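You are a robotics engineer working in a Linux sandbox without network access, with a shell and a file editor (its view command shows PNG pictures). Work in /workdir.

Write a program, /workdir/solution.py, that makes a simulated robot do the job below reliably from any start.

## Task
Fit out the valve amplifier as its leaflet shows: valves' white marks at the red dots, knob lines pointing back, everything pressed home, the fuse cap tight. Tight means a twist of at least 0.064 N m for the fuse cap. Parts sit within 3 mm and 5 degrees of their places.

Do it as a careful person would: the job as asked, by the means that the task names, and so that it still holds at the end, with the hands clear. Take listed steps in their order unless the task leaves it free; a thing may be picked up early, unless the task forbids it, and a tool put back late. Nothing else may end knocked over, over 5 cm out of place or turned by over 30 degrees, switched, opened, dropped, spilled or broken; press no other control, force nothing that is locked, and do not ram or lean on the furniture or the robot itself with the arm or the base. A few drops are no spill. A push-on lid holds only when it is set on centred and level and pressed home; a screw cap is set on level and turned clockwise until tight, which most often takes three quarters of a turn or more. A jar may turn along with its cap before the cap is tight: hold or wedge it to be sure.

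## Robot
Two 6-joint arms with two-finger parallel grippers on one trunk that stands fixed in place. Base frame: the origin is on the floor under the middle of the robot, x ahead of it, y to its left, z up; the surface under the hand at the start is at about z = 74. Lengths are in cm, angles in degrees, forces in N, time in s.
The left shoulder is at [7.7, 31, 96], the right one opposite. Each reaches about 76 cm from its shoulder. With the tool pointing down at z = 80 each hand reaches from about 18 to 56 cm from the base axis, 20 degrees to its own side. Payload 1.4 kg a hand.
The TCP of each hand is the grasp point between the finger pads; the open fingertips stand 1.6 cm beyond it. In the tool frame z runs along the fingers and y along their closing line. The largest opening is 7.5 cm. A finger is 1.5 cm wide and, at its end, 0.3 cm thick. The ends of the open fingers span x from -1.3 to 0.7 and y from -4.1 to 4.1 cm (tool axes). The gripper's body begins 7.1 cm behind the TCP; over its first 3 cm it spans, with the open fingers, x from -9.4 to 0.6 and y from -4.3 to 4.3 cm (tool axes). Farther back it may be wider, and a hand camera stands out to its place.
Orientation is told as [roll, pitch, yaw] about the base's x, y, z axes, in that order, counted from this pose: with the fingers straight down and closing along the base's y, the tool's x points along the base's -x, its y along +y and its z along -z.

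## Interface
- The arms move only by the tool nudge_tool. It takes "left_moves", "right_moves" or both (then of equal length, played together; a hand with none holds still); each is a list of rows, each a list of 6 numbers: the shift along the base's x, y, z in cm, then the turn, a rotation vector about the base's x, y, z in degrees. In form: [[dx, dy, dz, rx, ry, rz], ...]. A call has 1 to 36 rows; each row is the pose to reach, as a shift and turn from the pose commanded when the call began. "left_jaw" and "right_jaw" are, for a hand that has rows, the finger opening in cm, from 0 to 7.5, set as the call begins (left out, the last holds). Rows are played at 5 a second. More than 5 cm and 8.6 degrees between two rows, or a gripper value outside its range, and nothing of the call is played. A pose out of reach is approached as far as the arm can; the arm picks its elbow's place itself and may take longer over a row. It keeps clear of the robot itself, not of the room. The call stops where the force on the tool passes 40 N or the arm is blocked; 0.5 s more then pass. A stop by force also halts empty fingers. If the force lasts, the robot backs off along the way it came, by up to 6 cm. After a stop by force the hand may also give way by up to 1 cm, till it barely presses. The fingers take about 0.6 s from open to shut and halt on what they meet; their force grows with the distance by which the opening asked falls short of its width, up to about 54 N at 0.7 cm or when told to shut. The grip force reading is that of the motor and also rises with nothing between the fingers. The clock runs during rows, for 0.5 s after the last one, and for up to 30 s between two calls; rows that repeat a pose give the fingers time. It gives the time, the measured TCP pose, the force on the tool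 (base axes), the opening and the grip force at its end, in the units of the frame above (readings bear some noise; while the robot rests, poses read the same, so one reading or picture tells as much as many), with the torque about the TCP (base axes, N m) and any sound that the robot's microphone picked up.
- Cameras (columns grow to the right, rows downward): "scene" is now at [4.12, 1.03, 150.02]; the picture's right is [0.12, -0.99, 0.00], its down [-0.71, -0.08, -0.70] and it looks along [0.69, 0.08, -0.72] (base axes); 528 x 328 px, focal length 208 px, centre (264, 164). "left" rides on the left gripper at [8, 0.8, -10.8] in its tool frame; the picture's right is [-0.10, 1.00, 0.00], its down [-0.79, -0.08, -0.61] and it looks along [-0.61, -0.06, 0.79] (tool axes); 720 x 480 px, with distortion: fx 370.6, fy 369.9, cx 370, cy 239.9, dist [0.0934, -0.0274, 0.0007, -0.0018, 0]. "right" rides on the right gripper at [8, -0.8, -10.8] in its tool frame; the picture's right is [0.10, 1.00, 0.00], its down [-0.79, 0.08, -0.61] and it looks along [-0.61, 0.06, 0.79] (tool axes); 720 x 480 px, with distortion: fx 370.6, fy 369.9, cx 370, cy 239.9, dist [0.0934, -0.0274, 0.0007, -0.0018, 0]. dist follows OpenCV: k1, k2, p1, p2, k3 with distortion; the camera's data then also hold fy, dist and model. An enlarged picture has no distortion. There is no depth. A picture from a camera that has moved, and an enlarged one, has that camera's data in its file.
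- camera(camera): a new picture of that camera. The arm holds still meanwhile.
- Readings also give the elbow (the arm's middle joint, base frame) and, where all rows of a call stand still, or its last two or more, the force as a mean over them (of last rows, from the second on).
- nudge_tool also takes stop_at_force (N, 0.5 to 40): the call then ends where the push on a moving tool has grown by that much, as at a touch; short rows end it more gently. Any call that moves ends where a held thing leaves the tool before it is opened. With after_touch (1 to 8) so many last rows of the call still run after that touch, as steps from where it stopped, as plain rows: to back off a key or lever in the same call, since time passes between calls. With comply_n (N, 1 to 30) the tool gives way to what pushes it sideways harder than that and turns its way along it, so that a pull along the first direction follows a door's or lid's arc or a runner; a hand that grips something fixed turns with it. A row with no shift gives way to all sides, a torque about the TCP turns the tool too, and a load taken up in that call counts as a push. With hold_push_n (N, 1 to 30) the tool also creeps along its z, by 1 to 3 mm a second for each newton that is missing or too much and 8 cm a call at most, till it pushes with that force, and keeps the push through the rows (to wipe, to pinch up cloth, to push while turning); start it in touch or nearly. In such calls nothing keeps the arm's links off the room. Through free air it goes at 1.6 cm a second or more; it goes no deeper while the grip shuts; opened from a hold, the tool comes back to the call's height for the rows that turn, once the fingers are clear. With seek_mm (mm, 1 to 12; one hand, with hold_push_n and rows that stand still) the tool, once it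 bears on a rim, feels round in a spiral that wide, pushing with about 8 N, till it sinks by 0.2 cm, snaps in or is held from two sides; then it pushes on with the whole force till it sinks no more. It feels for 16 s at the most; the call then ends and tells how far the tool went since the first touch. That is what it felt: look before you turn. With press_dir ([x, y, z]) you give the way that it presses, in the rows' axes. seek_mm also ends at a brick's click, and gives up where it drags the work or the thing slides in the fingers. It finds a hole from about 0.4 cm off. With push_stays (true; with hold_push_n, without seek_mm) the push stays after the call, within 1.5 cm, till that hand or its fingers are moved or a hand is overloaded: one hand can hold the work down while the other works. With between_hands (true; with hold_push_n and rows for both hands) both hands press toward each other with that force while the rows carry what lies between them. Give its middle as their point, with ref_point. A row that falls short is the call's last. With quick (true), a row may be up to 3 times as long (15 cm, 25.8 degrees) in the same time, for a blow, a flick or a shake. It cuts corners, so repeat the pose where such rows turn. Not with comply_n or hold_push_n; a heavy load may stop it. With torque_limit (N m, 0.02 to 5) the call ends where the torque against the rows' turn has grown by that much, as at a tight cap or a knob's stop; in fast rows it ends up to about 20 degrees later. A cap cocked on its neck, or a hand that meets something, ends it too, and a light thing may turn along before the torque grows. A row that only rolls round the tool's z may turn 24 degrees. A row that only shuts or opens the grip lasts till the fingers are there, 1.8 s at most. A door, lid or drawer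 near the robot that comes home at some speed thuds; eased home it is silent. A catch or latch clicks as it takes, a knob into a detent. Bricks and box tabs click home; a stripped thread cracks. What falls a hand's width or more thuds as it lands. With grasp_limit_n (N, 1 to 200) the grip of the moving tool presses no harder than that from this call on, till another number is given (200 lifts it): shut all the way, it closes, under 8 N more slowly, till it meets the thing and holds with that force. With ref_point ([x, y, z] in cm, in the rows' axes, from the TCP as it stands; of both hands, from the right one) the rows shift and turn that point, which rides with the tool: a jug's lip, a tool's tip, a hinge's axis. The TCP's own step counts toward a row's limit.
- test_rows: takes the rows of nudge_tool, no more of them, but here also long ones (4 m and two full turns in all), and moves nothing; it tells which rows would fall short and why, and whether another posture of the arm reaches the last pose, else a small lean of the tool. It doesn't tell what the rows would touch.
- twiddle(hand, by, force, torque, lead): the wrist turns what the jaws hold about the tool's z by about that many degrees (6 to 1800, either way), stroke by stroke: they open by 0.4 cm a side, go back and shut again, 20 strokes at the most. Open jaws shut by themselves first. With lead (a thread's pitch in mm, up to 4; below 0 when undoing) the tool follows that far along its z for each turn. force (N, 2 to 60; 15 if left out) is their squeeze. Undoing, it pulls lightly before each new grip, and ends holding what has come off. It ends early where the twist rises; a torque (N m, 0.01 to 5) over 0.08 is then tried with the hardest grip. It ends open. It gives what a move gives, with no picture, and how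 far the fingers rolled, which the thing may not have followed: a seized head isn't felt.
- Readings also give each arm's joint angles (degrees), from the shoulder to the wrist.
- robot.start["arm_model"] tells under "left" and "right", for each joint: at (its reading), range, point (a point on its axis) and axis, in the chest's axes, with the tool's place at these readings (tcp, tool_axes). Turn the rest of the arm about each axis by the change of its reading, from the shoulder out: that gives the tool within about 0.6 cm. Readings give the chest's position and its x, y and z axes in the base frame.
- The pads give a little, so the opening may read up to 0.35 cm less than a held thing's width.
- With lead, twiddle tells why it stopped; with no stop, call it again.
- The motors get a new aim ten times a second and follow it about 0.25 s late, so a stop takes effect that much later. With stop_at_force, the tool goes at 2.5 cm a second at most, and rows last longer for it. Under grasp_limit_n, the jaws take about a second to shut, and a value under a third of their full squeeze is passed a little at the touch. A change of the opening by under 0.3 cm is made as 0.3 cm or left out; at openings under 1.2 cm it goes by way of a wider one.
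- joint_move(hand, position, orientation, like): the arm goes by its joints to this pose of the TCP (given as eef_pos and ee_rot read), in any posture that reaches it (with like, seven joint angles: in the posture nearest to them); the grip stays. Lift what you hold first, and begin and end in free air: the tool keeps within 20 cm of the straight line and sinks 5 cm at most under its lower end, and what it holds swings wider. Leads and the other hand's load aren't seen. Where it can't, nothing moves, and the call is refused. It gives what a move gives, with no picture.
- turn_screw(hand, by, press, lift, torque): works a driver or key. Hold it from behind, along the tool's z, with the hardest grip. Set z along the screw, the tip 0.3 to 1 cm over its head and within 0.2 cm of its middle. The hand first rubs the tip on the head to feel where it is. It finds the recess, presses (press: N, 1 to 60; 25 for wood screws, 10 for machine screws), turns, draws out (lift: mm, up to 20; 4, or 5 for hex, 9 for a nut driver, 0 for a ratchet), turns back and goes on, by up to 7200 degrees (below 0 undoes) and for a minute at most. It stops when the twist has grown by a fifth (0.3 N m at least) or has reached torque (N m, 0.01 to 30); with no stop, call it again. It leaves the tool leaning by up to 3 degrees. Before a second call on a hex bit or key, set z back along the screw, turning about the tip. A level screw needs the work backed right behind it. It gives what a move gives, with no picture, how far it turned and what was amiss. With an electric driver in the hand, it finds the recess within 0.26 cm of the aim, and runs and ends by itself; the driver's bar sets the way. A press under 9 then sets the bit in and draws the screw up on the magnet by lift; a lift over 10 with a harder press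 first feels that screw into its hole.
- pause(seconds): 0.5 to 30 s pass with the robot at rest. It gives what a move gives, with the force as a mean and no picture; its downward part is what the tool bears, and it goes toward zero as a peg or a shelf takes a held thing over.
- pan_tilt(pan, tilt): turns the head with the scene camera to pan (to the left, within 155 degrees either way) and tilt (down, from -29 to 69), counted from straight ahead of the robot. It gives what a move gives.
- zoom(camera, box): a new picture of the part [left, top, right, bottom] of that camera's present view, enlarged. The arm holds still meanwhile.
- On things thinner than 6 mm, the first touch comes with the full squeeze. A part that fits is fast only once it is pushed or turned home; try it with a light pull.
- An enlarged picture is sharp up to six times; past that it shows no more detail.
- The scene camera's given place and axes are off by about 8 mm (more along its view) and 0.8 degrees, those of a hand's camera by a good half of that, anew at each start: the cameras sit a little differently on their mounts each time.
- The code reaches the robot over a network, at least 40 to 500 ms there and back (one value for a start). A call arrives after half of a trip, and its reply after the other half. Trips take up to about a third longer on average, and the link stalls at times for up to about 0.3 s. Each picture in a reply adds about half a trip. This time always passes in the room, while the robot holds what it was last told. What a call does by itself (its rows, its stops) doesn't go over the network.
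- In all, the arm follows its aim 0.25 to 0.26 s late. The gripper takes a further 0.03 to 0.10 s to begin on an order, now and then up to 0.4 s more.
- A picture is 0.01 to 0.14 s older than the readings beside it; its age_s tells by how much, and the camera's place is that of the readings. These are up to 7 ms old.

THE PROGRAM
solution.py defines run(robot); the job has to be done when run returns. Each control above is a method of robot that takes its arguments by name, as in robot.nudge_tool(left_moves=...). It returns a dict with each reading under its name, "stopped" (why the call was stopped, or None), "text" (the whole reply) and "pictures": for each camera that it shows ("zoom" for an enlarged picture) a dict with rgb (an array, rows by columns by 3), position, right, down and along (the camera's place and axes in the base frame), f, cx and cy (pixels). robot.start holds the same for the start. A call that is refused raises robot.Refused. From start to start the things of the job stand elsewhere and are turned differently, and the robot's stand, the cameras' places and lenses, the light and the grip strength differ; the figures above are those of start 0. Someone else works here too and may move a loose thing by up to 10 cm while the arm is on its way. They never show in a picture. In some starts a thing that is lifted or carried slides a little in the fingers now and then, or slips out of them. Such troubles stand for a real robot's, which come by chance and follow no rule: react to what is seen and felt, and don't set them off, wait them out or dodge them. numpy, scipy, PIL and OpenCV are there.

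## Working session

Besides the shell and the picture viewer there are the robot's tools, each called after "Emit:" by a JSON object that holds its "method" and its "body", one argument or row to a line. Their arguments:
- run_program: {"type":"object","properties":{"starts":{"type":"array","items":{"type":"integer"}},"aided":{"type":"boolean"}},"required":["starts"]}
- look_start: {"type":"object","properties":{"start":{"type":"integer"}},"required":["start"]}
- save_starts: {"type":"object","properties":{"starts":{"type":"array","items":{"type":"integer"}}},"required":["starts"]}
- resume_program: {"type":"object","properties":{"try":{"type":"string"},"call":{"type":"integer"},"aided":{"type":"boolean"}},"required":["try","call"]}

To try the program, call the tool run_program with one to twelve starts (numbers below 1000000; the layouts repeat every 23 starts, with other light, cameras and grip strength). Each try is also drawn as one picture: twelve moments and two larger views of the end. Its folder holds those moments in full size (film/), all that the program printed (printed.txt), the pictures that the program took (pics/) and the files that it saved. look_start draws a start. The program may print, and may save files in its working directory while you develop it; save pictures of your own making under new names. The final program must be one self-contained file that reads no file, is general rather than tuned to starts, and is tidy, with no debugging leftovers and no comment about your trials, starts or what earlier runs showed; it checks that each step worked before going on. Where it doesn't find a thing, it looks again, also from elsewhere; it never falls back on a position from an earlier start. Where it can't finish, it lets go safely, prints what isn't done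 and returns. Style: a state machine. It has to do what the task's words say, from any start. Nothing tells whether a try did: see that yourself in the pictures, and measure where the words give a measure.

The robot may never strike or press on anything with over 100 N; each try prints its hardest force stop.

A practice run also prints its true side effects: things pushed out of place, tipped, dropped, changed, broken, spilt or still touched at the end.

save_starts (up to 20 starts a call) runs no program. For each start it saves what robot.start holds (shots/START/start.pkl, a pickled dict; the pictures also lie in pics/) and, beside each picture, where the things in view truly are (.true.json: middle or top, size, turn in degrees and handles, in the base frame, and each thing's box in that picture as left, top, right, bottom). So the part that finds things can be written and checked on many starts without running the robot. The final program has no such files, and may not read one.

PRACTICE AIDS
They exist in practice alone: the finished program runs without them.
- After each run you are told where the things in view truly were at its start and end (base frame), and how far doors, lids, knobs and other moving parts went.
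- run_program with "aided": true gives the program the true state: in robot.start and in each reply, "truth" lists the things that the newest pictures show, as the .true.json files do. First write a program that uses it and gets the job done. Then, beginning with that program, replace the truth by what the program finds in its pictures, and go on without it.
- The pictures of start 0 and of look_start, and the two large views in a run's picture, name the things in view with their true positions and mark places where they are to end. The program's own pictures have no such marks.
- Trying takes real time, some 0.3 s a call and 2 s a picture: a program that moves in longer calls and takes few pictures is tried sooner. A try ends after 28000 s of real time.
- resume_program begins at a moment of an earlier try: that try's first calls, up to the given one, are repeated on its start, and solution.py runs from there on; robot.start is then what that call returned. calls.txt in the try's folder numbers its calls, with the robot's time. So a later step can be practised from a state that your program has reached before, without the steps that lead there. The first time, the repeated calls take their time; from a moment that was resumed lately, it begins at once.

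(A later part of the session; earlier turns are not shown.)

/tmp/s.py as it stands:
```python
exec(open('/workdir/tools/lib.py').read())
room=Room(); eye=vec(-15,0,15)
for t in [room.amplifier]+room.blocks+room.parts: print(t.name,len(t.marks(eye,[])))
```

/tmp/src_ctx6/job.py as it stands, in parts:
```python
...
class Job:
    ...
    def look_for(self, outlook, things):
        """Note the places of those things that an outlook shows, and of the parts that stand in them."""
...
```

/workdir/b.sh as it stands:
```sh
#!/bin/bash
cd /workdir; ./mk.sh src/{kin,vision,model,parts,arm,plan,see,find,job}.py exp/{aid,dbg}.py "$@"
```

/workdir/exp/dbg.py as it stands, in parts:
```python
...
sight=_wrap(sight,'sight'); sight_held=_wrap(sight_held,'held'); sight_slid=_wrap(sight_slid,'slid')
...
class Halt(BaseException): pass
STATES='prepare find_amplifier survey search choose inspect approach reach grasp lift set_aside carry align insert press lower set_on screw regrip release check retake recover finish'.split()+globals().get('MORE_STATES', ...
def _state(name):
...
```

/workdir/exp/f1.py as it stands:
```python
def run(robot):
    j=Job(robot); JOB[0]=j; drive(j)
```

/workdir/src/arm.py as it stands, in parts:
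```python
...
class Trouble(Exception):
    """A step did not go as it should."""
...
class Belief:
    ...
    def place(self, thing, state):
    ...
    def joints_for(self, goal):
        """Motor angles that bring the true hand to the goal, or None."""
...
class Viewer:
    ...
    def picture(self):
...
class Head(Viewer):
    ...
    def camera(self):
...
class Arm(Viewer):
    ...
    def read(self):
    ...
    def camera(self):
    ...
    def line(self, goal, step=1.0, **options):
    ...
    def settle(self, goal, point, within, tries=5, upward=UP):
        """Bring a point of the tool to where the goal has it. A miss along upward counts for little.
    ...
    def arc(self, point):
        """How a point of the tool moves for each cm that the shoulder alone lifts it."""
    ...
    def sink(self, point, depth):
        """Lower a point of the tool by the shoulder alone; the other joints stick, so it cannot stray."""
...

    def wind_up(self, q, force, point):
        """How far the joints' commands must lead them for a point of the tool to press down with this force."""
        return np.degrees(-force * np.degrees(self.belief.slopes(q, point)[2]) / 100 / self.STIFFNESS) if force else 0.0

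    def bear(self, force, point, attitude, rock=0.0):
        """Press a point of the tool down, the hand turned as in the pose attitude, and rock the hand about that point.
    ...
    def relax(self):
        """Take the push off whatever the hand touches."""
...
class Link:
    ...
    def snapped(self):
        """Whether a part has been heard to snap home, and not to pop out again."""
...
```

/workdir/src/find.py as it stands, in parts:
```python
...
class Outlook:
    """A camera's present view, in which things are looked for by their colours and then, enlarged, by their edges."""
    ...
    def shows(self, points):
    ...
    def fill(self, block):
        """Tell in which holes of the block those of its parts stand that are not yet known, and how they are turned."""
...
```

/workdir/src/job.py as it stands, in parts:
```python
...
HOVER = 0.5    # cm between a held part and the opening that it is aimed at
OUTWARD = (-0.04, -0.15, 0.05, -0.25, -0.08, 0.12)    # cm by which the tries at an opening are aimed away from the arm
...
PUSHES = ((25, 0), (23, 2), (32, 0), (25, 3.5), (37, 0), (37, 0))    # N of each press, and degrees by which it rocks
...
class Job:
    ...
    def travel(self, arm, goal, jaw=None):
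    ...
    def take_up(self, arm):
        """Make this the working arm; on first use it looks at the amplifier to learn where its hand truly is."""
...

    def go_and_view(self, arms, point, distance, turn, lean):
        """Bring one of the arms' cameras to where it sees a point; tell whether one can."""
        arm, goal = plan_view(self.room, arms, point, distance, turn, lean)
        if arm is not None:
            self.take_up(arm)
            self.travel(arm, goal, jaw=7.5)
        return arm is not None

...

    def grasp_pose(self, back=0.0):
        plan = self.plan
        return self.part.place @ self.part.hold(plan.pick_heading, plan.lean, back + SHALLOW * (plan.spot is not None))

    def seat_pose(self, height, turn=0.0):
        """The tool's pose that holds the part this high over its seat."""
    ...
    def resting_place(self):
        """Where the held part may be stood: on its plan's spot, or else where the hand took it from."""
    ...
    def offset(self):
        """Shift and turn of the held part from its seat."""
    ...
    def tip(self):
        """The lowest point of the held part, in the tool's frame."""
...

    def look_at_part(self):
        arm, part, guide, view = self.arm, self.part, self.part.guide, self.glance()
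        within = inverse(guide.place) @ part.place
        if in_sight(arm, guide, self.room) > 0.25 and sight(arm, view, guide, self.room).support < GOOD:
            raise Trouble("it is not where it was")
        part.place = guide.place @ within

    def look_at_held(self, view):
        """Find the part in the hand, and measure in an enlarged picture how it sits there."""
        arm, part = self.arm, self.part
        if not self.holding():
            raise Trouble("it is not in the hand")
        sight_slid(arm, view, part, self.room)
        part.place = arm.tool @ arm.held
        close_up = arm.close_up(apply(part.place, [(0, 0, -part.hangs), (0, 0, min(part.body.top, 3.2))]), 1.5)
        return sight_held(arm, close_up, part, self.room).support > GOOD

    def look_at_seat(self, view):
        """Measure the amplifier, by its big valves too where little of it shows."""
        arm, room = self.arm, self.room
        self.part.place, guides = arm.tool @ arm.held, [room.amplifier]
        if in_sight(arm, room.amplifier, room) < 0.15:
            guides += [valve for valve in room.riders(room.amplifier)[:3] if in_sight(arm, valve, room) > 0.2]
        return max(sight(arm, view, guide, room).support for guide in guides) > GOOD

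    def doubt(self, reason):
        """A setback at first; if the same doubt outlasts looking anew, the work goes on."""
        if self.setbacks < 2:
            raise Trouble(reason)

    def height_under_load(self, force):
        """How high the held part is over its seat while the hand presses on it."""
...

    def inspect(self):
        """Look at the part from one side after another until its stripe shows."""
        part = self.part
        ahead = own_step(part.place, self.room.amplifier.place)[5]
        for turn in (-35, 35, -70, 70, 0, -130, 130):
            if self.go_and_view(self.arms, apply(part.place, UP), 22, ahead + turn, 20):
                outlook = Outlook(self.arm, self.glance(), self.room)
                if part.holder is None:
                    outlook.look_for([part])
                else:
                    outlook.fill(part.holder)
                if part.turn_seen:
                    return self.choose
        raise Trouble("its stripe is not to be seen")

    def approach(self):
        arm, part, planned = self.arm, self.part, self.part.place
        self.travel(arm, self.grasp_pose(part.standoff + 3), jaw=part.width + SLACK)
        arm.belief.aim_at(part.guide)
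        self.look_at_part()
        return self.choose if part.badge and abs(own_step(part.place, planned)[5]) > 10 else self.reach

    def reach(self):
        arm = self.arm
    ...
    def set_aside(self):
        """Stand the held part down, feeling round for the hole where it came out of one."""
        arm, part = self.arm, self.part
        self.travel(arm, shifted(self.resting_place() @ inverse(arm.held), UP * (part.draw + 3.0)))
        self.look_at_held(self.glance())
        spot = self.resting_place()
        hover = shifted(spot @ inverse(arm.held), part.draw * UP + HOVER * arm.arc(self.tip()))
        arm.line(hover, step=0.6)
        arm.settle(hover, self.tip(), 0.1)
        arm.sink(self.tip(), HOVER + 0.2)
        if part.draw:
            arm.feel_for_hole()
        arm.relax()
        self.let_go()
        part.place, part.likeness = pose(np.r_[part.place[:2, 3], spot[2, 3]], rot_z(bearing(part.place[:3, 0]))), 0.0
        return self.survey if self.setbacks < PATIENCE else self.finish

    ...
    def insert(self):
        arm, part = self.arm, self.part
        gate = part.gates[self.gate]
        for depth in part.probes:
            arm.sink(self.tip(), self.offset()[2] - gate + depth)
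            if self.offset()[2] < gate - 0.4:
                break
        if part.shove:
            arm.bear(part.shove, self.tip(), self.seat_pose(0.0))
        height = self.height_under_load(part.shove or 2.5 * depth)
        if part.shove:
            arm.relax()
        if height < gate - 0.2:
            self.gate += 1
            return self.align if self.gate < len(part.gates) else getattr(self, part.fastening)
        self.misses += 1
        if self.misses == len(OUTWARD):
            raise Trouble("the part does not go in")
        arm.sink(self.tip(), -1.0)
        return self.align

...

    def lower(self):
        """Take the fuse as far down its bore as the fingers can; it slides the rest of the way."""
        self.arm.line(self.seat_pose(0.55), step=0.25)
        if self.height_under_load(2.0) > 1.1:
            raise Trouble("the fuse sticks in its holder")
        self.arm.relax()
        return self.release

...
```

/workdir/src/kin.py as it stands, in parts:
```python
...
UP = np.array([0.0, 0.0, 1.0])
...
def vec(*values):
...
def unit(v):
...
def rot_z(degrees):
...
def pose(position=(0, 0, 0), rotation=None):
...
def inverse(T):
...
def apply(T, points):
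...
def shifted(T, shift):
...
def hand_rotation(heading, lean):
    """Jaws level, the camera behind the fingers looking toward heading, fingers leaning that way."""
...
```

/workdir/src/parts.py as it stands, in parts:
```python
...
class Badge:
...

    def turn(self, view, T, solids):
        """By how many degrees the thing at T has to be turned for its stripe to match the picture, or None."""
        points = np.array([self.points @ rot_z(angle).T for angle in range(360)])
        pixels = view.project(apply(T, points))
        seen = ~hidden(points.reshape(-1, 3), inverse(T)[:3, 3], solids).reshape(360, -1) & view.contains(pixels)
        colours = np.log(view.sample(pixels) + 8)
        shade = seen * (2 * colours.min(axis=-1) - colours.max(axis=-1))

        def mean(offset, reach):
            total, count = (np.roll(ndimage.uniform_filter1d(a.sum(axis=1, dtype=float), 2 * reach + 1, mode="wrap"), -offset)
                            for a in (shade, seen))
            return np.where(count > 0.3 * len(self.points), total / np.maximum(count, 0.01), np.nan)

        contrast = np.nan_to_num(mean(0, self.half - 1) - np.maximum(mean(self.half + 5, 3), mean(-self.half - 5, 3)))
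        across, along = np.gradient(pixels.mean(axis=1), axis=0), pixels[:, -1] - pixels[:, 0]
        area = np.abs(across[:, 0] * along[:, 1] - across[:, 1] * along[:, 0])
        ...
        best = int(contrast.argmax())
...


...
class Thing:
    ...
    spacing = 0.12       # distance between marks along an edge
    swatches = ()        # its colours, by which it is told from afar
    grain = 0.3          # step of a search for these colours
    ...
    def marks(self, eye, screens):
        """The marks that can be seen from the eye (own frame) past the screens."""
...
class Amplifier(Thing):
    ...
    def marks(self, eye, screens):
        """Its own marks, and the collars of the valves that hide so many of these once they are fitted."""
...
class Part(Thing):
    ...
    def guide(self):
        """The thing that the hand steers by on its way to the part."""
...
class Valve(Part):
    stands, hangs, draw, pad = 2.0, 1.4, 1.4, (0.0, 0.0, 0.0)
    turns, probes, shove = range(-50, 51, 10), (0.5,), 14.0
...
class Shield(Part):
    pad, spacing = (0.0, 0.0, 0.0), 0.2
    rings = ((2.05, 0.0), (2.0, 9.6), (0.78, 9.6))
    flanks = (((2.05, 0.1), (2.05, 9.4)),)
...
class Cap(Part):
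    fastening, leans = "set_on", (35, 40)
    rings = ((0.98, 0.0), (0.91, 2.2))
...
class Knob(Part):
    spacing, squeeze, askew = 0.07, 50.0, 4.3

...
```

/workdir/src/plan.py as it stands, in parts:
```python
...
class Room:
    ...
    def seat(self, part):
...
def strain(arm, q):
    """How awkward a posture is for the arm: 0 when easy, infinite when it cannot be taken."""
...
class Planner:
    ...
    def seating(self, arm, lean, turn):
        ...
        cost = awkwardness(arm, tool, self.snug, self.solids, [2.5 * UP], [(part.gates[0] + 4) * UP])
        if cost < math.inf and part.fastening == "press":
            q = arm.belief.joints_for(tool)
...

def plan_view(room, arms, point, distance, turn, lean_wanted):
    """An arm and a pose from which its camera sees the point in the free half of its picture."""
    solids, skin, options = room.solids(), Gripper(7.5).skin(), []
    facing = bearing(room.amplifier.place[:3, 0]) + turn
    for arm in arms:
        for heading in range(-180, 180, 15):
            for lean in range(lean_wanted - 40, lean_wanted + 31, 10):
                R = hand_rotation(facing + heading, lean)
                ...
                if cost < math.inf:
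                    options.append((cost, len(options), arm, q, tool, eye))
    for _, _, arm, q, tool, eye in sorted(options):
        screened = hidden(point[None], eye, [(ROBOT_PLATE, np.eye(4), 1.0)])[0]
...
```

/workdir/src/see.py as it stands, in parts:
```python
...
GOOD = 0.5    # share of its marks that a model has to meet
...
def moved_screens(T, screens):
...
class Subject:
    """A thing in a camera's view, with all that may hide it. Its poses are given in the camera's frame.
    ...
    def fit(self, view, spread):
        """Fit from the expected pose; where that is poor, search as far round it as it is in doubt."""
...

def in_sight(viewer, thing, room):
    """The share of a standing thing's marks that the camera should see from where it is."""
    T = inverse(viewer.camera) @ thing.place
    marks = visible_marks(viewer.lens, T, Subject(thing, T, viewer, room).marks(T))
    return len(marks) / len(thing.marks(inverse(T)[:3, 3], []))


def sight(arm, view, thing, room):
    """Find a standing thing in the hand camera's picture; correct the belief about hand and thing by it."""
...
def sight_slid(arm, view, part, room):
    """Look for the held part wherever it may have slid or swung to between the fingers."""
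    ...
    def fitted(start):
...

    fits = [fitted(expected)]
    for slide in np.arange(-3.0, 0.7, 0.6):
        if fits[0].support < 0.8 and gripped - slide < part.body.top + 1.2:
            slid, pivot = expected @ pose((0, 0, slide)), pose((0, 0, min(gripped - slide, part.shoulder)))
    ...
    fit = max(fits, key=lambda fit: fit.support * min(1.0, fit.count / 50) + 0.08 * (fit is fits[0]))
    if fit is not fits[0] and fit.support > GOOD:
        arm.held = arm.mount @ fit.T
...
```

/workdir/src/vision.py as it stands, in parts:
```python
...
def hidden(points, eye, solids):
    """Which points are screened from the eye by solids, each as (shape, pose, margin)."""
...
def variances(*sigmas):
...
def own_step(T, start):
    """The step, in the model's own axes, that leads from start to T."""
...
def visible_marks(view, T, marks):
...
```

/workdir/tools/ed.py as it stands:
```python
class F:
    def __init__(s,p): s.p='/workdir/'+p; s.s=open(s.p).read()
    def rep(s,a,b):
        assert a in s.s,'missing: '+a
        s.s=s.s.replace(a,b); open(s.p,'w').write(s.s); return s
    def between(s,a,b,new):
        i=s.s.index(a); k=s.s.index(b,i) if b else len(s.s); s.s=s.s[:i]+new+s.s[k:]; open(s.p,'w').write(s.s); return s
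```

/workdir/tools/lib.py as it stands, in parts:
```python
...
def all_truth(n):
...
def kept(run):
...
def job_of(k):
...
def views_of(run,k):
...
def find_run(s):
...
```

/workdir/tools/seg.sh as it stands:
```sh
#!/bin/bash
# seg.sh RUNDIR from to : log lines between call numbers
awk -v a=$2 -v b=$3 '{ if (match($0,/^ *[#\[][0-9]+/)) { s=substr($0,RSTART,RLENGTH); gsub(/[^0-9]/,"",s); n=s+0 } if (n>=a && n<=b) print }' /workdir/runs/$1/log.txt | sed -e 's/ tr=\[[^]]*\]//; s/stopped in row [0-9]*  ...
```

```bash
cd /workdir && cp -r src bak/src_049b && cat > /tmp/e.py <<'EOF'
exec(open('/workdir/tools/ed.py').read())
p=F('src/parts.py')
p.rep('''    def turn(self, view, T, solids):''','''    def shown(self, eye, solids):
        """How much of the stripe the eye would see, for every tenth degree by which the thing may be turned."""
        points = np.concatenate([self.points @ rot_z(angle).T for angle in range(0, 360, 10)])
        return ndimage.minimum_filter1d(1 - hidden(points, eye, solids).reshape(36, -1).mean(axis=1), 3, mode="wrap")

    def turn(self, view, T, solids):''')
p.rep('''    swatches = ()        # its colours''','''    enough = 35          # marks that have to be in view for it to be measured
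    swatches = ()        # its colours''')
p.rep('''    stands, hangs, draw, pad = 2.0, 1.4, 1.4, (0.0, 0.0, 0.0)''','''    stands, hangs, draw, pad, enough = 2.0, 1.4, 1.4, (0.0, 0.0, 0.0), 100''')
p.rep('''    pad, spacing = (0.0, 0.0, 0.0), 0.2
''','''    pad, spacing, enough, fastening = (0.0, 0.0, 0.0), 0.2, 50, "slide"
''')
p.rep('''    fastening, leans = "set_on", (35, 40)''','''    fastening, leans, enough = "set_on", (35, 40), 27''')
p.rep('''    spacing, squeeze, askew = 0.07, 50.0, 4.3''','''    spacing, enough, squeeze, askew = 0.07, 55, 50.0, 4.3''')
F('src/plan.py').rep('''part.fastening == "press":''','''part.fastening in ("press", "slide"):''').rep('''def plan_view(room, arms, point, distance, turn, lean_wanted):
    """An arm and a pose from which its camera sees the point in the free half of its picture."""''','''def plan_view(room, arms, point, distance, turn, lean_wanted, worth=None):
    """An arm and a pose from which its camera sees the point in the free half of its picture.

    If some places of the eye are worth more than others, worth tells by how much."""''').rep('''options.append((cost, len(options), arm, q, tool, eye))''','''options.append((cost - (worth(eye) if worth else 0), len(options), arm, q, tool, eye))''')
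s=F('src/see.py')
s.between('def in_sight','def sight(','''def in_sight(viewer, thing, room):
    """Whether the camera should see enough of a standing thing from where it is."""
    T = inverse(viewer.camera) @ thing.place
    return len(visible_marks(viewer.lens, T, Subject(thing, T, viewer, room).marks(T))) >= thing.enough


''')
s.rep('''    for slide in np.arange(-3.0, 0.7, 0.6):
        if fits[0].support < 0.8 and gripped - slide < part.body.top + 1.2:''','''    for slide in np.arange(-3.0, 2.5, 0.6):
        if fits[0].support < 0.8 and 0.5 < gripped - slide < part.body.top + 1.2:''')
F('src/arm.py').rep('''    def wind_up(self''','''    def touch_down(self, point):
        """Lower a point of the tool step by step until something bears it."""
        for _ in range(8):
            height = apply(self.tool, point)[2]
            self.sink(point, 0.7)
            if apply(self.tool, point)[2] > height - 0.3:
                break

    def wind_up(self''')
j=F('src/job.py')
j.between('    def go_and_view','    def grasp_pose','''    def go_and_view(self, arms, point, distance, turn, lean, worth=None):
        """Bring one of the arms' cameras to where it sees a point; tell whether one can."""
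        arm, goal = plan_view(self.room, arms, point, distance, turn, lean, worth)
        if arm is not None:
            self.take_up(arm)
            self.travel(arm, goal, jaw=7.5)
        return arm is not None

    def confirm(self, view, thing):
        """Measure a standing thing if it should be in the picture; tell whether the picture agrees with its place."""
        return not in_sight(self.arm, thing, self.room) or sight(self.arm, view, thing, self.room).support > GOOD

    def glance(self):
        """A picture of the working hand; the amplifier in it, if any, tells where the hand is."""
        view = self.arm.picture()
        self.confirm(view, self.room.amplifier)
        return view

''')
j.between('    def look_at_part','    def look_at_held','''    def look_at_part(self):
        part, view = self.part, self.glance()
        within = inverse(part.guide.place) @ part.place
        if not self.confirm(view, part.guide):
            raise Trouble("it is not where it was")
        part.place = part.guide.place @ within

''')
j.between('    def look_at_seat','    def doubt','''    def look_at_seat(self, view):
        self.part.place = self.arm.tool @ self.arm.held
        return self.confirm(view, self.room.amplifier)

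''')
j.between('    def inspect','    def approach','''    def inspect(self):
        """Look at the part from side after side, each time where most is yet unseen, until its stripe shows."""
        part = self.part

        def shown(eye):
            back = pose(-part.place[:3, 3])
            screens = [(part.opaque, np.eye(4), 0.055)] + moved_screens(back, self.room.screens(part))
            return part.badge.shown(apply(back, eye), screens)

        unseen = 1 - 0.7 * shown(self.head.camera[:3, 3])
        for _ in range(8):
            if self.go_and_view(self.arms, apply(part.place, UP), 22, 0, 20, lambda eye: 40 * unseen @ shown(eye) / unseen.sum()):
                outlook = Outlook(self.arm, self.glance(), self.room)
                if part.holder is None:
                    outlook.look_for([part])
                else:
                    outlook.fill(part.holder)
                if part.turn_seen:
                    return self.choose
                unseen *= 1 - 0.8 * shown(outlook.eye)
        raise Trouble("its stripe is not to be seen")

''')
j.between('        self.look_at_held(self.glance())\n        spot','        if part.draw:','''        gap = HOVER if self.look_at_held(self.glance()) else 3.0
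        spot = self.resting_place()
        hover = shifted(spot @ inverse(arm.held), part.draw * UP + gap * arm.arc(self.tip()))
        arm.line(hover, step=0.6)
        arm.settle(hover, self.tip(), 0.1)
        arm.touch_down(self.tip())
''')
j.between('        if height < gate - 0.2:','    def lower','''        if height > gate - 0.2:
            return self.back_off
        if self.gate + 1 == len(part.gates):
            return getattr(self, part.fastening)
        self.gate += 1
        return self.align

    def back_off(self):
        """Lift the part off the rim that it has met, to aim it anew."""
        self.misses += 1
        if self.misses == len(OUTWARD):
            raise Trouble("the part does not go in")
        self.arm.sink(self.tip(), -1.0)
        return self.align

    def slide(self):
        """Run the shield down its socket first, as a push would swing it in the fingers."""
        self.arm.line(self.seat_pose(0.2), step=0.25)
        return self.press if self.height_under_load(3.0) < self.part.gates[-1] - 0.4 else self.back_off

    def press(self):
        """Press ever harder, and rock, until the part snaps home; in the end its height alone has to tell."""
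        for force, rock in PUSHES:
            self.arm.bear(force, self.tip(), self.seat_pose(0.0), rock)
            self.arm.relax()
            if self.link.snapped():
                return self.release
            view = self.arm.picture()
            seen = self.look_at_seat(view) & self.look_at_held(view)
            if seen and self.offset()[2] > self.part.gates[-1] - 0.15:
                return self.back_off
        if seen and self.setbacks >= 3 and self.offset()[2] < 0.2:
            return self.release
        raise Trouble("it does not go home")

''')
F('exp/dbg.py').rep("align insert press","align insert back_off slide press")
EOF
python3 /tmp/e.py && grep -n "self.gate" src/job.py && grep -n "in_sight" src/*.py exp/*.py tools/*.py | cut -c1-150
```

```text
22:        self.gate = self.misses = self.setbacks = 0
330:        self.gate = self.misses = 0
343:        gate, arc = part.gates[self.gate], arm.arc(self.tip())
361:        gate = part.gates[self.gate]
373:        if self.gate + 1 == len(part.gates):
375:        self.gate += 1
src/job.py:92:        return not in_sight(self.arm, thing, self.room) or sight(self.arm, view, thing, self.room).support > GOOD
src/see.py:67:def in_sight(viewer, thing, room):
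```

```bash
cd /workdir && cat > /tmp/t.py <<'EOF'
exec(open('/workdir/tools/lib.py').read())
run=find_run('049:111'); K=kept(run)
for k in K:
    if k['kind']=='slid' and k['name']=='shield' and k['ns'][0]>420:
        j=job_of(k); v=views_of(run,k)[0]; h=j.arm.held.copy(); t=time.time()
        f=sight_slid(j.arm,v,j.part,j.room)
        print(k['ns'],'was %.2f'%k['support'],'now %.2f/%d'%(f.support,f.count),own_step(j.arm.held,h),j.offset(),'%.1fs'%(time.time()-t),[ (t['centre'],t['tilt']) for t in k['reading'].get('truth') or [] if 'shield' in t['name']])
# inspect
run=find_run('049:109'); K=kept(run)
k=[k for k in K if k['kind']=='state' and k['name']=='inspect'][0]
j=job_of(k); j.link.reading=[x for x in K if x.get('reading')][0]['reading']
part=j.part
def shown(eye):
    back = pose(-part.place[:3, 3])
    screens = [(part.opaque, np.eye(4), 0.055)] + moved_screens(back, j.room.screens(part))
    return part.badge.shown(apply(back, eye), screens)
unseen=1-0.7*shown(j.head.camera[:3,3]); print(''.join(str(int(9*u)) for u in unseen))
for i in range(8):
    t=time.time()
    arm,goal=plan_view(j.room,j.arms,apply(part.place,UP),22,0,20,lambda eye: 40*unseen@shown(eye)/unseen.sum())
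    eye=(goal@arm.mount)[:3,3]; unseen*=1-.8*shown(eye)
    print(''.join(str(int(9*u)) for u in unseen),arm.side,eye-part.place[:3,3],arm.belief.joints_for(goal),'%.1fs'%(time.time()-t))
print(part.place[:3,3], [(t['centre'],t['yaw']+90) for t in all_truth(17) if 'rect' in t['name']])
EOF
python3 /tmp/t.py
```

```text
[426] was 0.94 now 0.94/162 [0. 0. 0. 0. 0. 0.] [ 0.48 -0.24  1.6  -0.18 -0.83  0.16] 0.0s [([54.3, 10.5, 85.6], 2)]
[432] was 0.76 now 0.76/168 [0. 0. 0. 0. 0. 0.] [ 0.44 -0.17  1.57  0.11 -0.42  0.11] 1.7s [([54.2, 10.5, 85.6], 4)]
[438] was 0.82 now 0.82/128 [0. 0. 0. 0. 0. 0.] [ 0.44 -0.18  1.69  0.   -1.25 -0.34] 0.0s [([54.2, 10.4, 85.7], 3)]
[444] was 0.39 now 0.60/57 [  2.57  -1.01   2.79  -8.25 -20.83   0.18] [  0.36  -0.17   0.57  -5.54 -15.46  -0.93] 1.5s [([53.6, 10.9, 84.2], 3)]
[450] was 0.41 now 0.43/78 [0. 0. 0. 0. 0. 0.] [-1.63  0.74 -2.14  0.1  -1.63 -0.9 ] 1.5s [([53.4, 10.9, 84.2], 3)]
[457] was 0.28 now 0.43/72 [0. 0. 0. 0. 0. 0.] [13.84  6.65 -1.7   0.43 -0.05 22.05] 1.7s [([69.3, 17.0, 84.7], 2)]
999999999999999999999999999999222269
999979999999999999999999999999222269 right [-14.45  -0.86  17.57] [17.56 44.49 68.1  48.21 95.72 15.98] 0.2s
999969999999999999999999999999222269 right [-14.45  -0.86  17.57] [17.56 44.49 68.1  48.21 95.72 15.98] 0.2s
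999959999999999999999999999999222269 right [-14.45  -0.86  17.57] [17.56 44.49 68.1  48.21 95.72 15.98] 0.2s
999959999999999999999999999999222269 right [-14.45  -0.86  17.57] [17.56 44.49 68.1  48.21 95.72 15.98] 0.2s
999949999999999999999999999999222269 right [-14.45  -0.86  17.57] [17.56 44.49 68.1  48.21 95.72 15.98] 0.2s
999939999999999999999999999999222269 right [-14.45  -0.86  17.57] [17.56 44.49 68.1  48.21 95.72 15.98] 0.2s
999939999999999999999999999999222269 right [-14.45  -0.86  17.57] [17.56 44.49 68.1  48.21 95.72 15.98] 0.2s
999929999999999999999999999999222269 right [-14.45  -0.86  17.57] [17.56 44.49 68.1  48.21 95.72 15.98] 0.2s
[ 57.4  -15.47  76.  ] [([56.9, -16.6, 79.6], -25.0)]
```

```bash
cd /workdir && cat > /tmp/t.py <<'EOF'
exec(open('/workdir/tools/lib.py').read())
run=find_run('049:109'); K=kept(run)
k=[k for k in K if k['kind']=='state' and k['name']=='inspect'][0]
j=job_of(k); j.link.reading=[x for x in K if x.get('reading')][0]['reading']
part=j.part
for p in j.room.parts[:4]: print(p.name,p.place[:3,3],p.turn_seen)
print(j.room.blocks[0].place, j.room.blocks[0].stand_ins and len(j.room.blocks[0].stand_ins), j.room.amplifier.place[:3,3])
def shown(eye):
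    back = pose(-part.place[:3, 3])
    screens = [(part.opaque, np.eye(4), 0.055)] + moved_screens(back, j.room.screens(part))
    return part.badge.shown(apply(back, eye), screens)
seen=[]
def worth(eye):
    s=shown(eye); seen.append((s.sum(),eye-part.place[:3,3],s)); return 0
plan_view(j.room,j.arms,apply(part.place,UP),22,0,20,worth)
seen.sort(key=lambda a:-a[0]); print(len(seen))
for a,e,s in seen[:40:2]: print('%.1f'%a,e,''.join(str(int(9*u)) for u in s))
EOF
python3 /tmp/t.py; python3 tools/fit.py 049:111 444 450 >/dev/null; W=170 tools/seg.sh 049_start109 20 75 | grep -E "outlook|measure rect|inspect|TROUBLE" | head -50
```

```text
rectifier [ 57.4  -15.47  76.  ] False
output R [ 50.22 -14.93  76.  ] True
output L [ 56.86 -22.65  76.  ] True
driver [ 49.68 -22.11  76.  ] True
[[  1.     0.07   0.    53.54]
 [ -0.07   1.     0.   -18.79]
 [  0.     0.     1.    74.  ]
 [  0.     0.     0.     1.  ]] [] [54.08  3.03 74.  ]
48
11.0 [-13.19  14.11  11.54] 900000000000000000000000009999999999
11.0 [-17.73  10.97   8.03] 999000000000000000000000000099999999
11.0 [-17.12   8.83  11.63] 999000000000000000000000000099999999
11.0 [-19.84  -6.28   8.12] 999999990000000000000000000000000999
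11.0 [ -9.59 -18.47   8.12] 099999999999000000000000000000000000
10.0 [-12.72  11.46  14.81] 900000000000000000000000000999999999
10.0 [-14.37  -9.32  14.81] 999999999000000000000000000000000009
9.8 [-9.09 17.04 11.54] 000000000000000000000000077777779999
9.2 [-16.29  -5.29  14.81] 999999900000000000000000000000000199
9.0 [-13.73  -4.57  17.57] 999999900000000000000000000000000099
8.2 [-12.94   6.48  17.57] 990000000000000000000000000001999999
8.2 [ -6.48 -12.94  17.57] 001999999990000000000000000000000000
5.0 [-17.54 -11.2    8.12] 999000000000000000000000000000000099
4.5 [-16.21 -10.41  11.63] 994000000000000000000000000000000099
3.3 [-12.96 -14.25  11.63] 000000039990000000000000000000000000
0.5 [-20.33   4.48   8.12] 000000000000000000000000000000400000
0.3 [-9.87 18.36  8.03] 000000000000000000000000000000000011
0.2 [-14.45  -0.86  17.57] 000010000000000000000000000000000000
0.0 [-4.78 20.29  8.03] 000000000000000000000000000000000000
0.0 [ 0.36  4.28 22.58] 000000000000000000000000000000000000
[23] inspect rectifier 
 #31 outlook right eye=[ 42.95 -13.55 94.05]
 #32 measure rectifier guess=[ 57.4 -15.47] -> [ 57.49 -15.54] -4 s=0.62/200 like=0.00 m=0 0.3s
 #32 measure rectifier guess=[ 57.4 -15.47] -> [ 57.49 -15.54] -4 s=0.62/200 like=0.00 m=0 0.3s
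 #36 outlook right eye=[ 42.83 -15.88 93.21]
 #37 measure rectifier guess=[ 57.4 -15.47] -> [ 57.43 -15.5 ] -4 s=0.59/201 like=0.00 m=0 0.2s
 #37 measure rectifier guess=[ 57.4 -15.47] -> [ 57.43 -15.5 ] -4 s=0.59/201 like=0.00 m=0 0.2s
 #41 outlook right eye=[ 43.2 -12.4 93.93]
 #42 measure rectifier guess=[ 57.4 -15.47] -> [ 57.33 -15.43] -4 s=0.68/226 like=0.00 m=0 0.3s
 #42 measure rectifier guess=[ 57.4 -15.47] -> [ 57.33 -15.43] -4 s=0.68/226 like=0.00 m=0 0.3s
 #46 outlook right eye=[ 54.99 -32.42 91.51]
 #47 measure rectifier guess=[ 57.4 -15.47] -> [ 57.29 -15.29] -4 s=0.60/106 like=0.00 m=0 0.2s
 #47 measure rectifier guess=[ 57.4 -15.47] -> [ 57.29 -15.29] -4 s=0.60/106 like=0.00 m=0 0.2s
 #51 outlook right eye=[ 43.06 -14.92 93.66]
 #52 measure rectifier guess=[ 57.4 -15.47] -> [ 57.48 -15.5 ] -4 s=0.57/190 like=0.00 m=0 0.2s
 #52 measure rectifier guess=[ 57.4 -15.47] -> [ 57.48 -15.5 ] -4 s=0.57/190 like=0.00 m=0 0.2s
 #56 outlook right eye=[ 56.72 -14.78 99.65]
 #57 measure rectifier guess=[ 57.4 -15.47] -> [ 57.17 -15.93] -150 s=0.62/228 like=0.00 m=0 0.2s
 #57 measure rectifier guess=[ 57.4 -15.47] -> [ 57.17 -15.93] -150 s=0.62/228 like=0.00 m=0 0.2s
 #61 outlook right eye=[ 54.87 -32.53 91.24]
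 #62 measure rectifier guess=[ 57.4 -15.47] -> [ 57.3 -15.18] -4 s=0.53/105 like=0.00 m=0 0.2s
 #62 measure rectifier guess=[ 57.4 -15.47] -> [ 57.3 -15.18] -4 s=0.53/105 like=0.00 m=0 0.2s
TROUBLE inspect rectifier Trouble('its stripe is not to be seen')
 #70 outlook scene eye=[ 2.42 1.24 150.04]
 #73 measure rectifier guess=[ 49.67 -22.11] -> [ 49.72 -22.15] -2 s=0.50/381 like=0.00 m=0 0.2s
 #73 measure rectifier guess=[ 50.21 -14.93] -> [ 50.28 -14.99] 23 s=0.68/381 like=0.00 m=-1 0.2s
 #73 measure rectifier guess=[ 56.85 -22.65] -> [ 56.9 -22.7] -45 s=0.76/357 like=0.00 m=-1 0.2s
 #73 measure rectifier guess=[ 57.39 -15.47] -> [ 57.43 -15.53] -8 s=0.72/287 like=0.00 m=0 0.2s
 #73 measure rectifier guess=[ 57.39 -15.47] -> [ 57.43 -15.53] -8 s=0.72/287 like=0.00 m=0 0.2s
[73] inspect rectifier 
```

View /workdir/view/a.png

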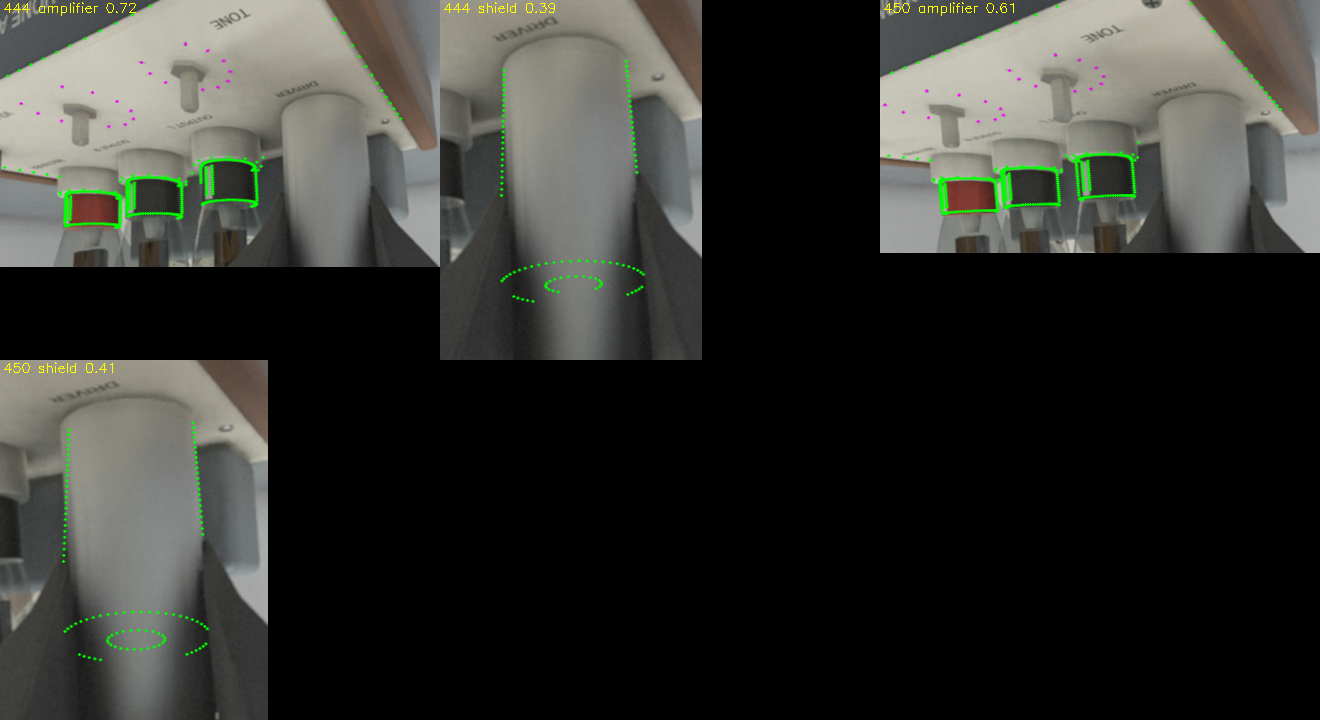

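```bash
cd /workdir && cat > /tmp/e.py <<'EOF'
exec(open('/workdir/tools/ed.py').read())
s=F('src/see.py')
s.rep('''    fits = [fitted(expected)]
    for slide in np.arange(-3.0, 2.5, 0.6):
        if fits[0].support < 0.8 and 0.5 < gripped - slide < part.body.top + 1.2:''','''    fits, seated = [fitted(expected)], inverse(arm.camera) @ room.seat(part)
    if fits[0].support < 0.8 and own_step(expected, seated)[2] < 0 and np.linalg.norm(own_step(expected, seated)[:2]) < 3:
        fits.append(subject.fit(view, variances(0.15, 0.15, 0.4, 2.0, 2.0, 1.0), seated))
    for slide in np.arange(-3.0, 1.3, 0.6):
        if fits[0].support < 0.8 and 0.5 < gripped - slide < part.body.top + 1.2:''')
s.rep('''fit is not fits[0] and fit.support > GOOD:''','''fit is not fits[0] and fit.support > 0.65:''')
s.rep('''fits.append(subject.fit(view, variances(0.15, 0.15, 0.4, 2.0, 2.0, 1.0), seated))''','''fits.append(Subject(part, seated, arm, room).fit(view, variances(0.15, 0.15, 0.4, 2.0, 2.0, 1.0)))''')
p=F('src/plan.py')
p.between('''    for arm in arms:
        for heading in range(-180, 180, 15):
            for lean in range(lean_wanted''','''    for _, _, arm, q, tool, eye in sorted''','''    leans = range(lean_wanted - 40, lean_wanted + 31, 10)
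    for arm, heading, lean, farther in itertools.product(arms, range(-180, 180, 15), leans, (0, 5, 10)):
        R = hand_rotation(facing + heading, lean)
        eye = point - (distance + farther) * R @ arm.mount[:3, :3] @ unit(vec(0, -0.3, 1))
        tool = pose(eye - R @ arm.mount[:3, 3], R)
        q = arm.belief.joints_for(tool)
        cost = strain(arm, q) + (heading / 45) ** 2 + ((lean - lean_wanted) / 18) ** 2 + farther / 3
        if cost < math.inf:
            options.append((cost - (worth(eye) if worth else 0), len(options), arm, q, tool, eye))
''')
EOF
python3 /tmp/e.py; cat > /tmp/t.py <<'EOF'
exec(open('/workdir/tools/lib.py').read())
run=find_run('049:111'); K=kept(run)
for k in K:
    if k['kind']=='slid' and k['name']=='shield' and k['ns'][0]>440:
        j=job_of(k); v=views_of(run,k)[0]; h=j.arm.held.copy(); t=time.time()
        f=sight_slid(j.arm,v,j.part,j.room)
        print(k['ns'],'was %.2f'%k['support'],'now %.2f/%d'%(f.support,f.count),own_step(j.arm.held,h),j.offset(),'%.1fs'%(time.time()-t),[ (t['centre'],t['tilt']) for t in k['reading'].get('truth') or [] if 'shield' in t['name']])
# inspect
run=find_run('049:109'); K=kept(run)
k=[k for k in K if k['kind']=='state' and k['name']=='inspect'][0]
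j=job_of(k); j.link.reading=[x for x in K if x.get('reading')][0]['reading']
part=j.part
def shown(eye):
    back = pose(-part.place[:3, 3])
    screens = [(part.opaque, np.eye(4), 0.055)] + moved_screens(back, j.room.screens(part))
    return part.badge.shown(apply(back, eye), screens)
unseen=1-0.7*shown(j.head.camera[:3,3]); print(''.join(str(int(9*u)) for u in unseen))
for i in range(8):
    t=time.time()
    arm,goal=plan_view(j.room,j.arms,apply(part.place,UP),22,0,20,lambda eye: 40*unseen@shown(eye)/unseen.sum())
    eye=(goal@arm.mount)[:3,3]; unseen*=1-.8*shown(eye)
    print(''.join(str(int(9*u)) for u in unseen),arm.side,eye-part.place[:3,3],arm.belief.joints_for(goal),'%.1fs'%(time.time()-t))
EOF
python3 /tmp/t.py
```

```text
[444] was 0.39 now 0.86/93 [ 2.09 -0.8   2.31 -3.24 -7.95  1.03] [-0.16  0.08  0.15 -0.37 -2.64  0.  ] 1.3s [([53.6, 10.9, 84.2], 3)]
[450] was 0.41 now 0.82/94 [ 1.65 -0.69  2.15 -0.75  0.38  0.91] [-0.06  0.02  0.06 -0.66 -1.25 -0.  ] 1.2s [([53.4, 10.9, 84.2], 3)]
[457] was 0.28 now 0.31/153 [0. 0. 0. 0. 0. 0.] [13.84  6.65 -1.7   0.43 -0.05 22.05] 1.3s [([69.3, 17.0, 84.7], 2)]
999999999999999999999999999999222269
111111111999999999999999999999222261 right [-17.63 -11.44  17.95] [ 10.27  23.27  99.09  29.21  79.99 -17.8 ] 0.4s
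011111111999999999999999991111000010 left [-16.18  17.31  13.94] [40.43 46.23 72.74 21.1  87.46 -3.03] 0.4s
000000000112999999999999991111000010 right [-10.84 -21.01  14.04] [ -2.9   32.01  91.84  35.63  54.88 -56.95] 0.4s
000000000112999999999999991111000010 right [-14.45  -0.86  17.57] [17.56 44.49 68.1  48.21 95.72 15.98] 0.4s
000000000112999999999999991111000010 right [-14.45  -0.86  17.57] [17.56 44.49 68.1  48.21 95.72 15.98] 0.4s
000000000112999999999999991111000010 right [-14.45  -0.86  17.57] [17.56 44.49 68.1  48.21 95.72 15.98] 0.4s
000000000112999999999999991111000010 right [-14.45  -0.86  17.57] [17.56 44.49 68.1  48.21 95.72 15.98] 0.4s
000000000112999999999999991111000010 right [-14.45  -0.86  17.57] [17.56 44.49 68.1  48.21 95.72 15.98] 0.4s
```

```bash
cd /workdir && python3 - <<'EOF'
exec(open('/workdir/tools/ed.py').read())
j=F('src/job.py')
j.rep("lambda eye: 40 * unseen @ shown(eye) / unseen.sum()","lambda eye: 3 * unseen @ shown(eye)").rep("unseen *= 1 - 0.8 * shown(outlook.eye)","unseen *= 1 - 0.6 * shown(outlook.eye)").rep("unseen = 1 - 0.7 * shown(self.head","unseen = 1 - 0.3 * shown(self.head")
EOF
sed -i 's/40\*unseen@shown(eye)\/unseen.sum()/3*unseen@shown(eye)/; s/1-.8\*shown/1-.6*shown/; s/1-0.7\*shown/1-0.3*shown/' /tmp/t.py; python3 /tmp/t.py | tail -9; ./b.sh exp/f1.py
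```

```text
999999999999999999999999999999666689
333333333999999999999999999999666683 right [-17.63 -11.44  17.95] [ 10.27  23.27  99.09  29.21  79.99 -17.8 ] 0.4s
133333333999999999999999993333222231 left [-16.18  17.31  13.94] [40.43 46.23 72.74 21.1  87.46 -3.03] 0.4s
111111111334999999999999993333222231 right [-10.84 -21.01  14.04] [ -2.9   32.01  91.84  35.63  54.88 -56.95] 0.4s
011111111334999999999999991111111110 left [-16.18  17.31  13.94] [40.43 46.23 72.74 21.1  87.46 -3.03] 0.4s
000000000112999999999999991111111110 right [-10.84 -21.01  14.04] [ -2.9   32.01  91.84  35.63  54.88 -56.95] 0.4s
000000000112999999999999991110000000 right [-15.88   7.95  21.34] [ 23.42  44.49  58.96  64.14 105.81  51.09] 0.5s
000000000112999999999999991110000000 right [-14.45  -0.86  17.57] [17.56 44.49 68.1  48.21 95.72 15.98] 0.5s
000000000112999999999999991110000000 right [-14.45  -0.86  17.57] [17.56 44.49 68.1  48.21 95.72 15.98] 0.4s
```

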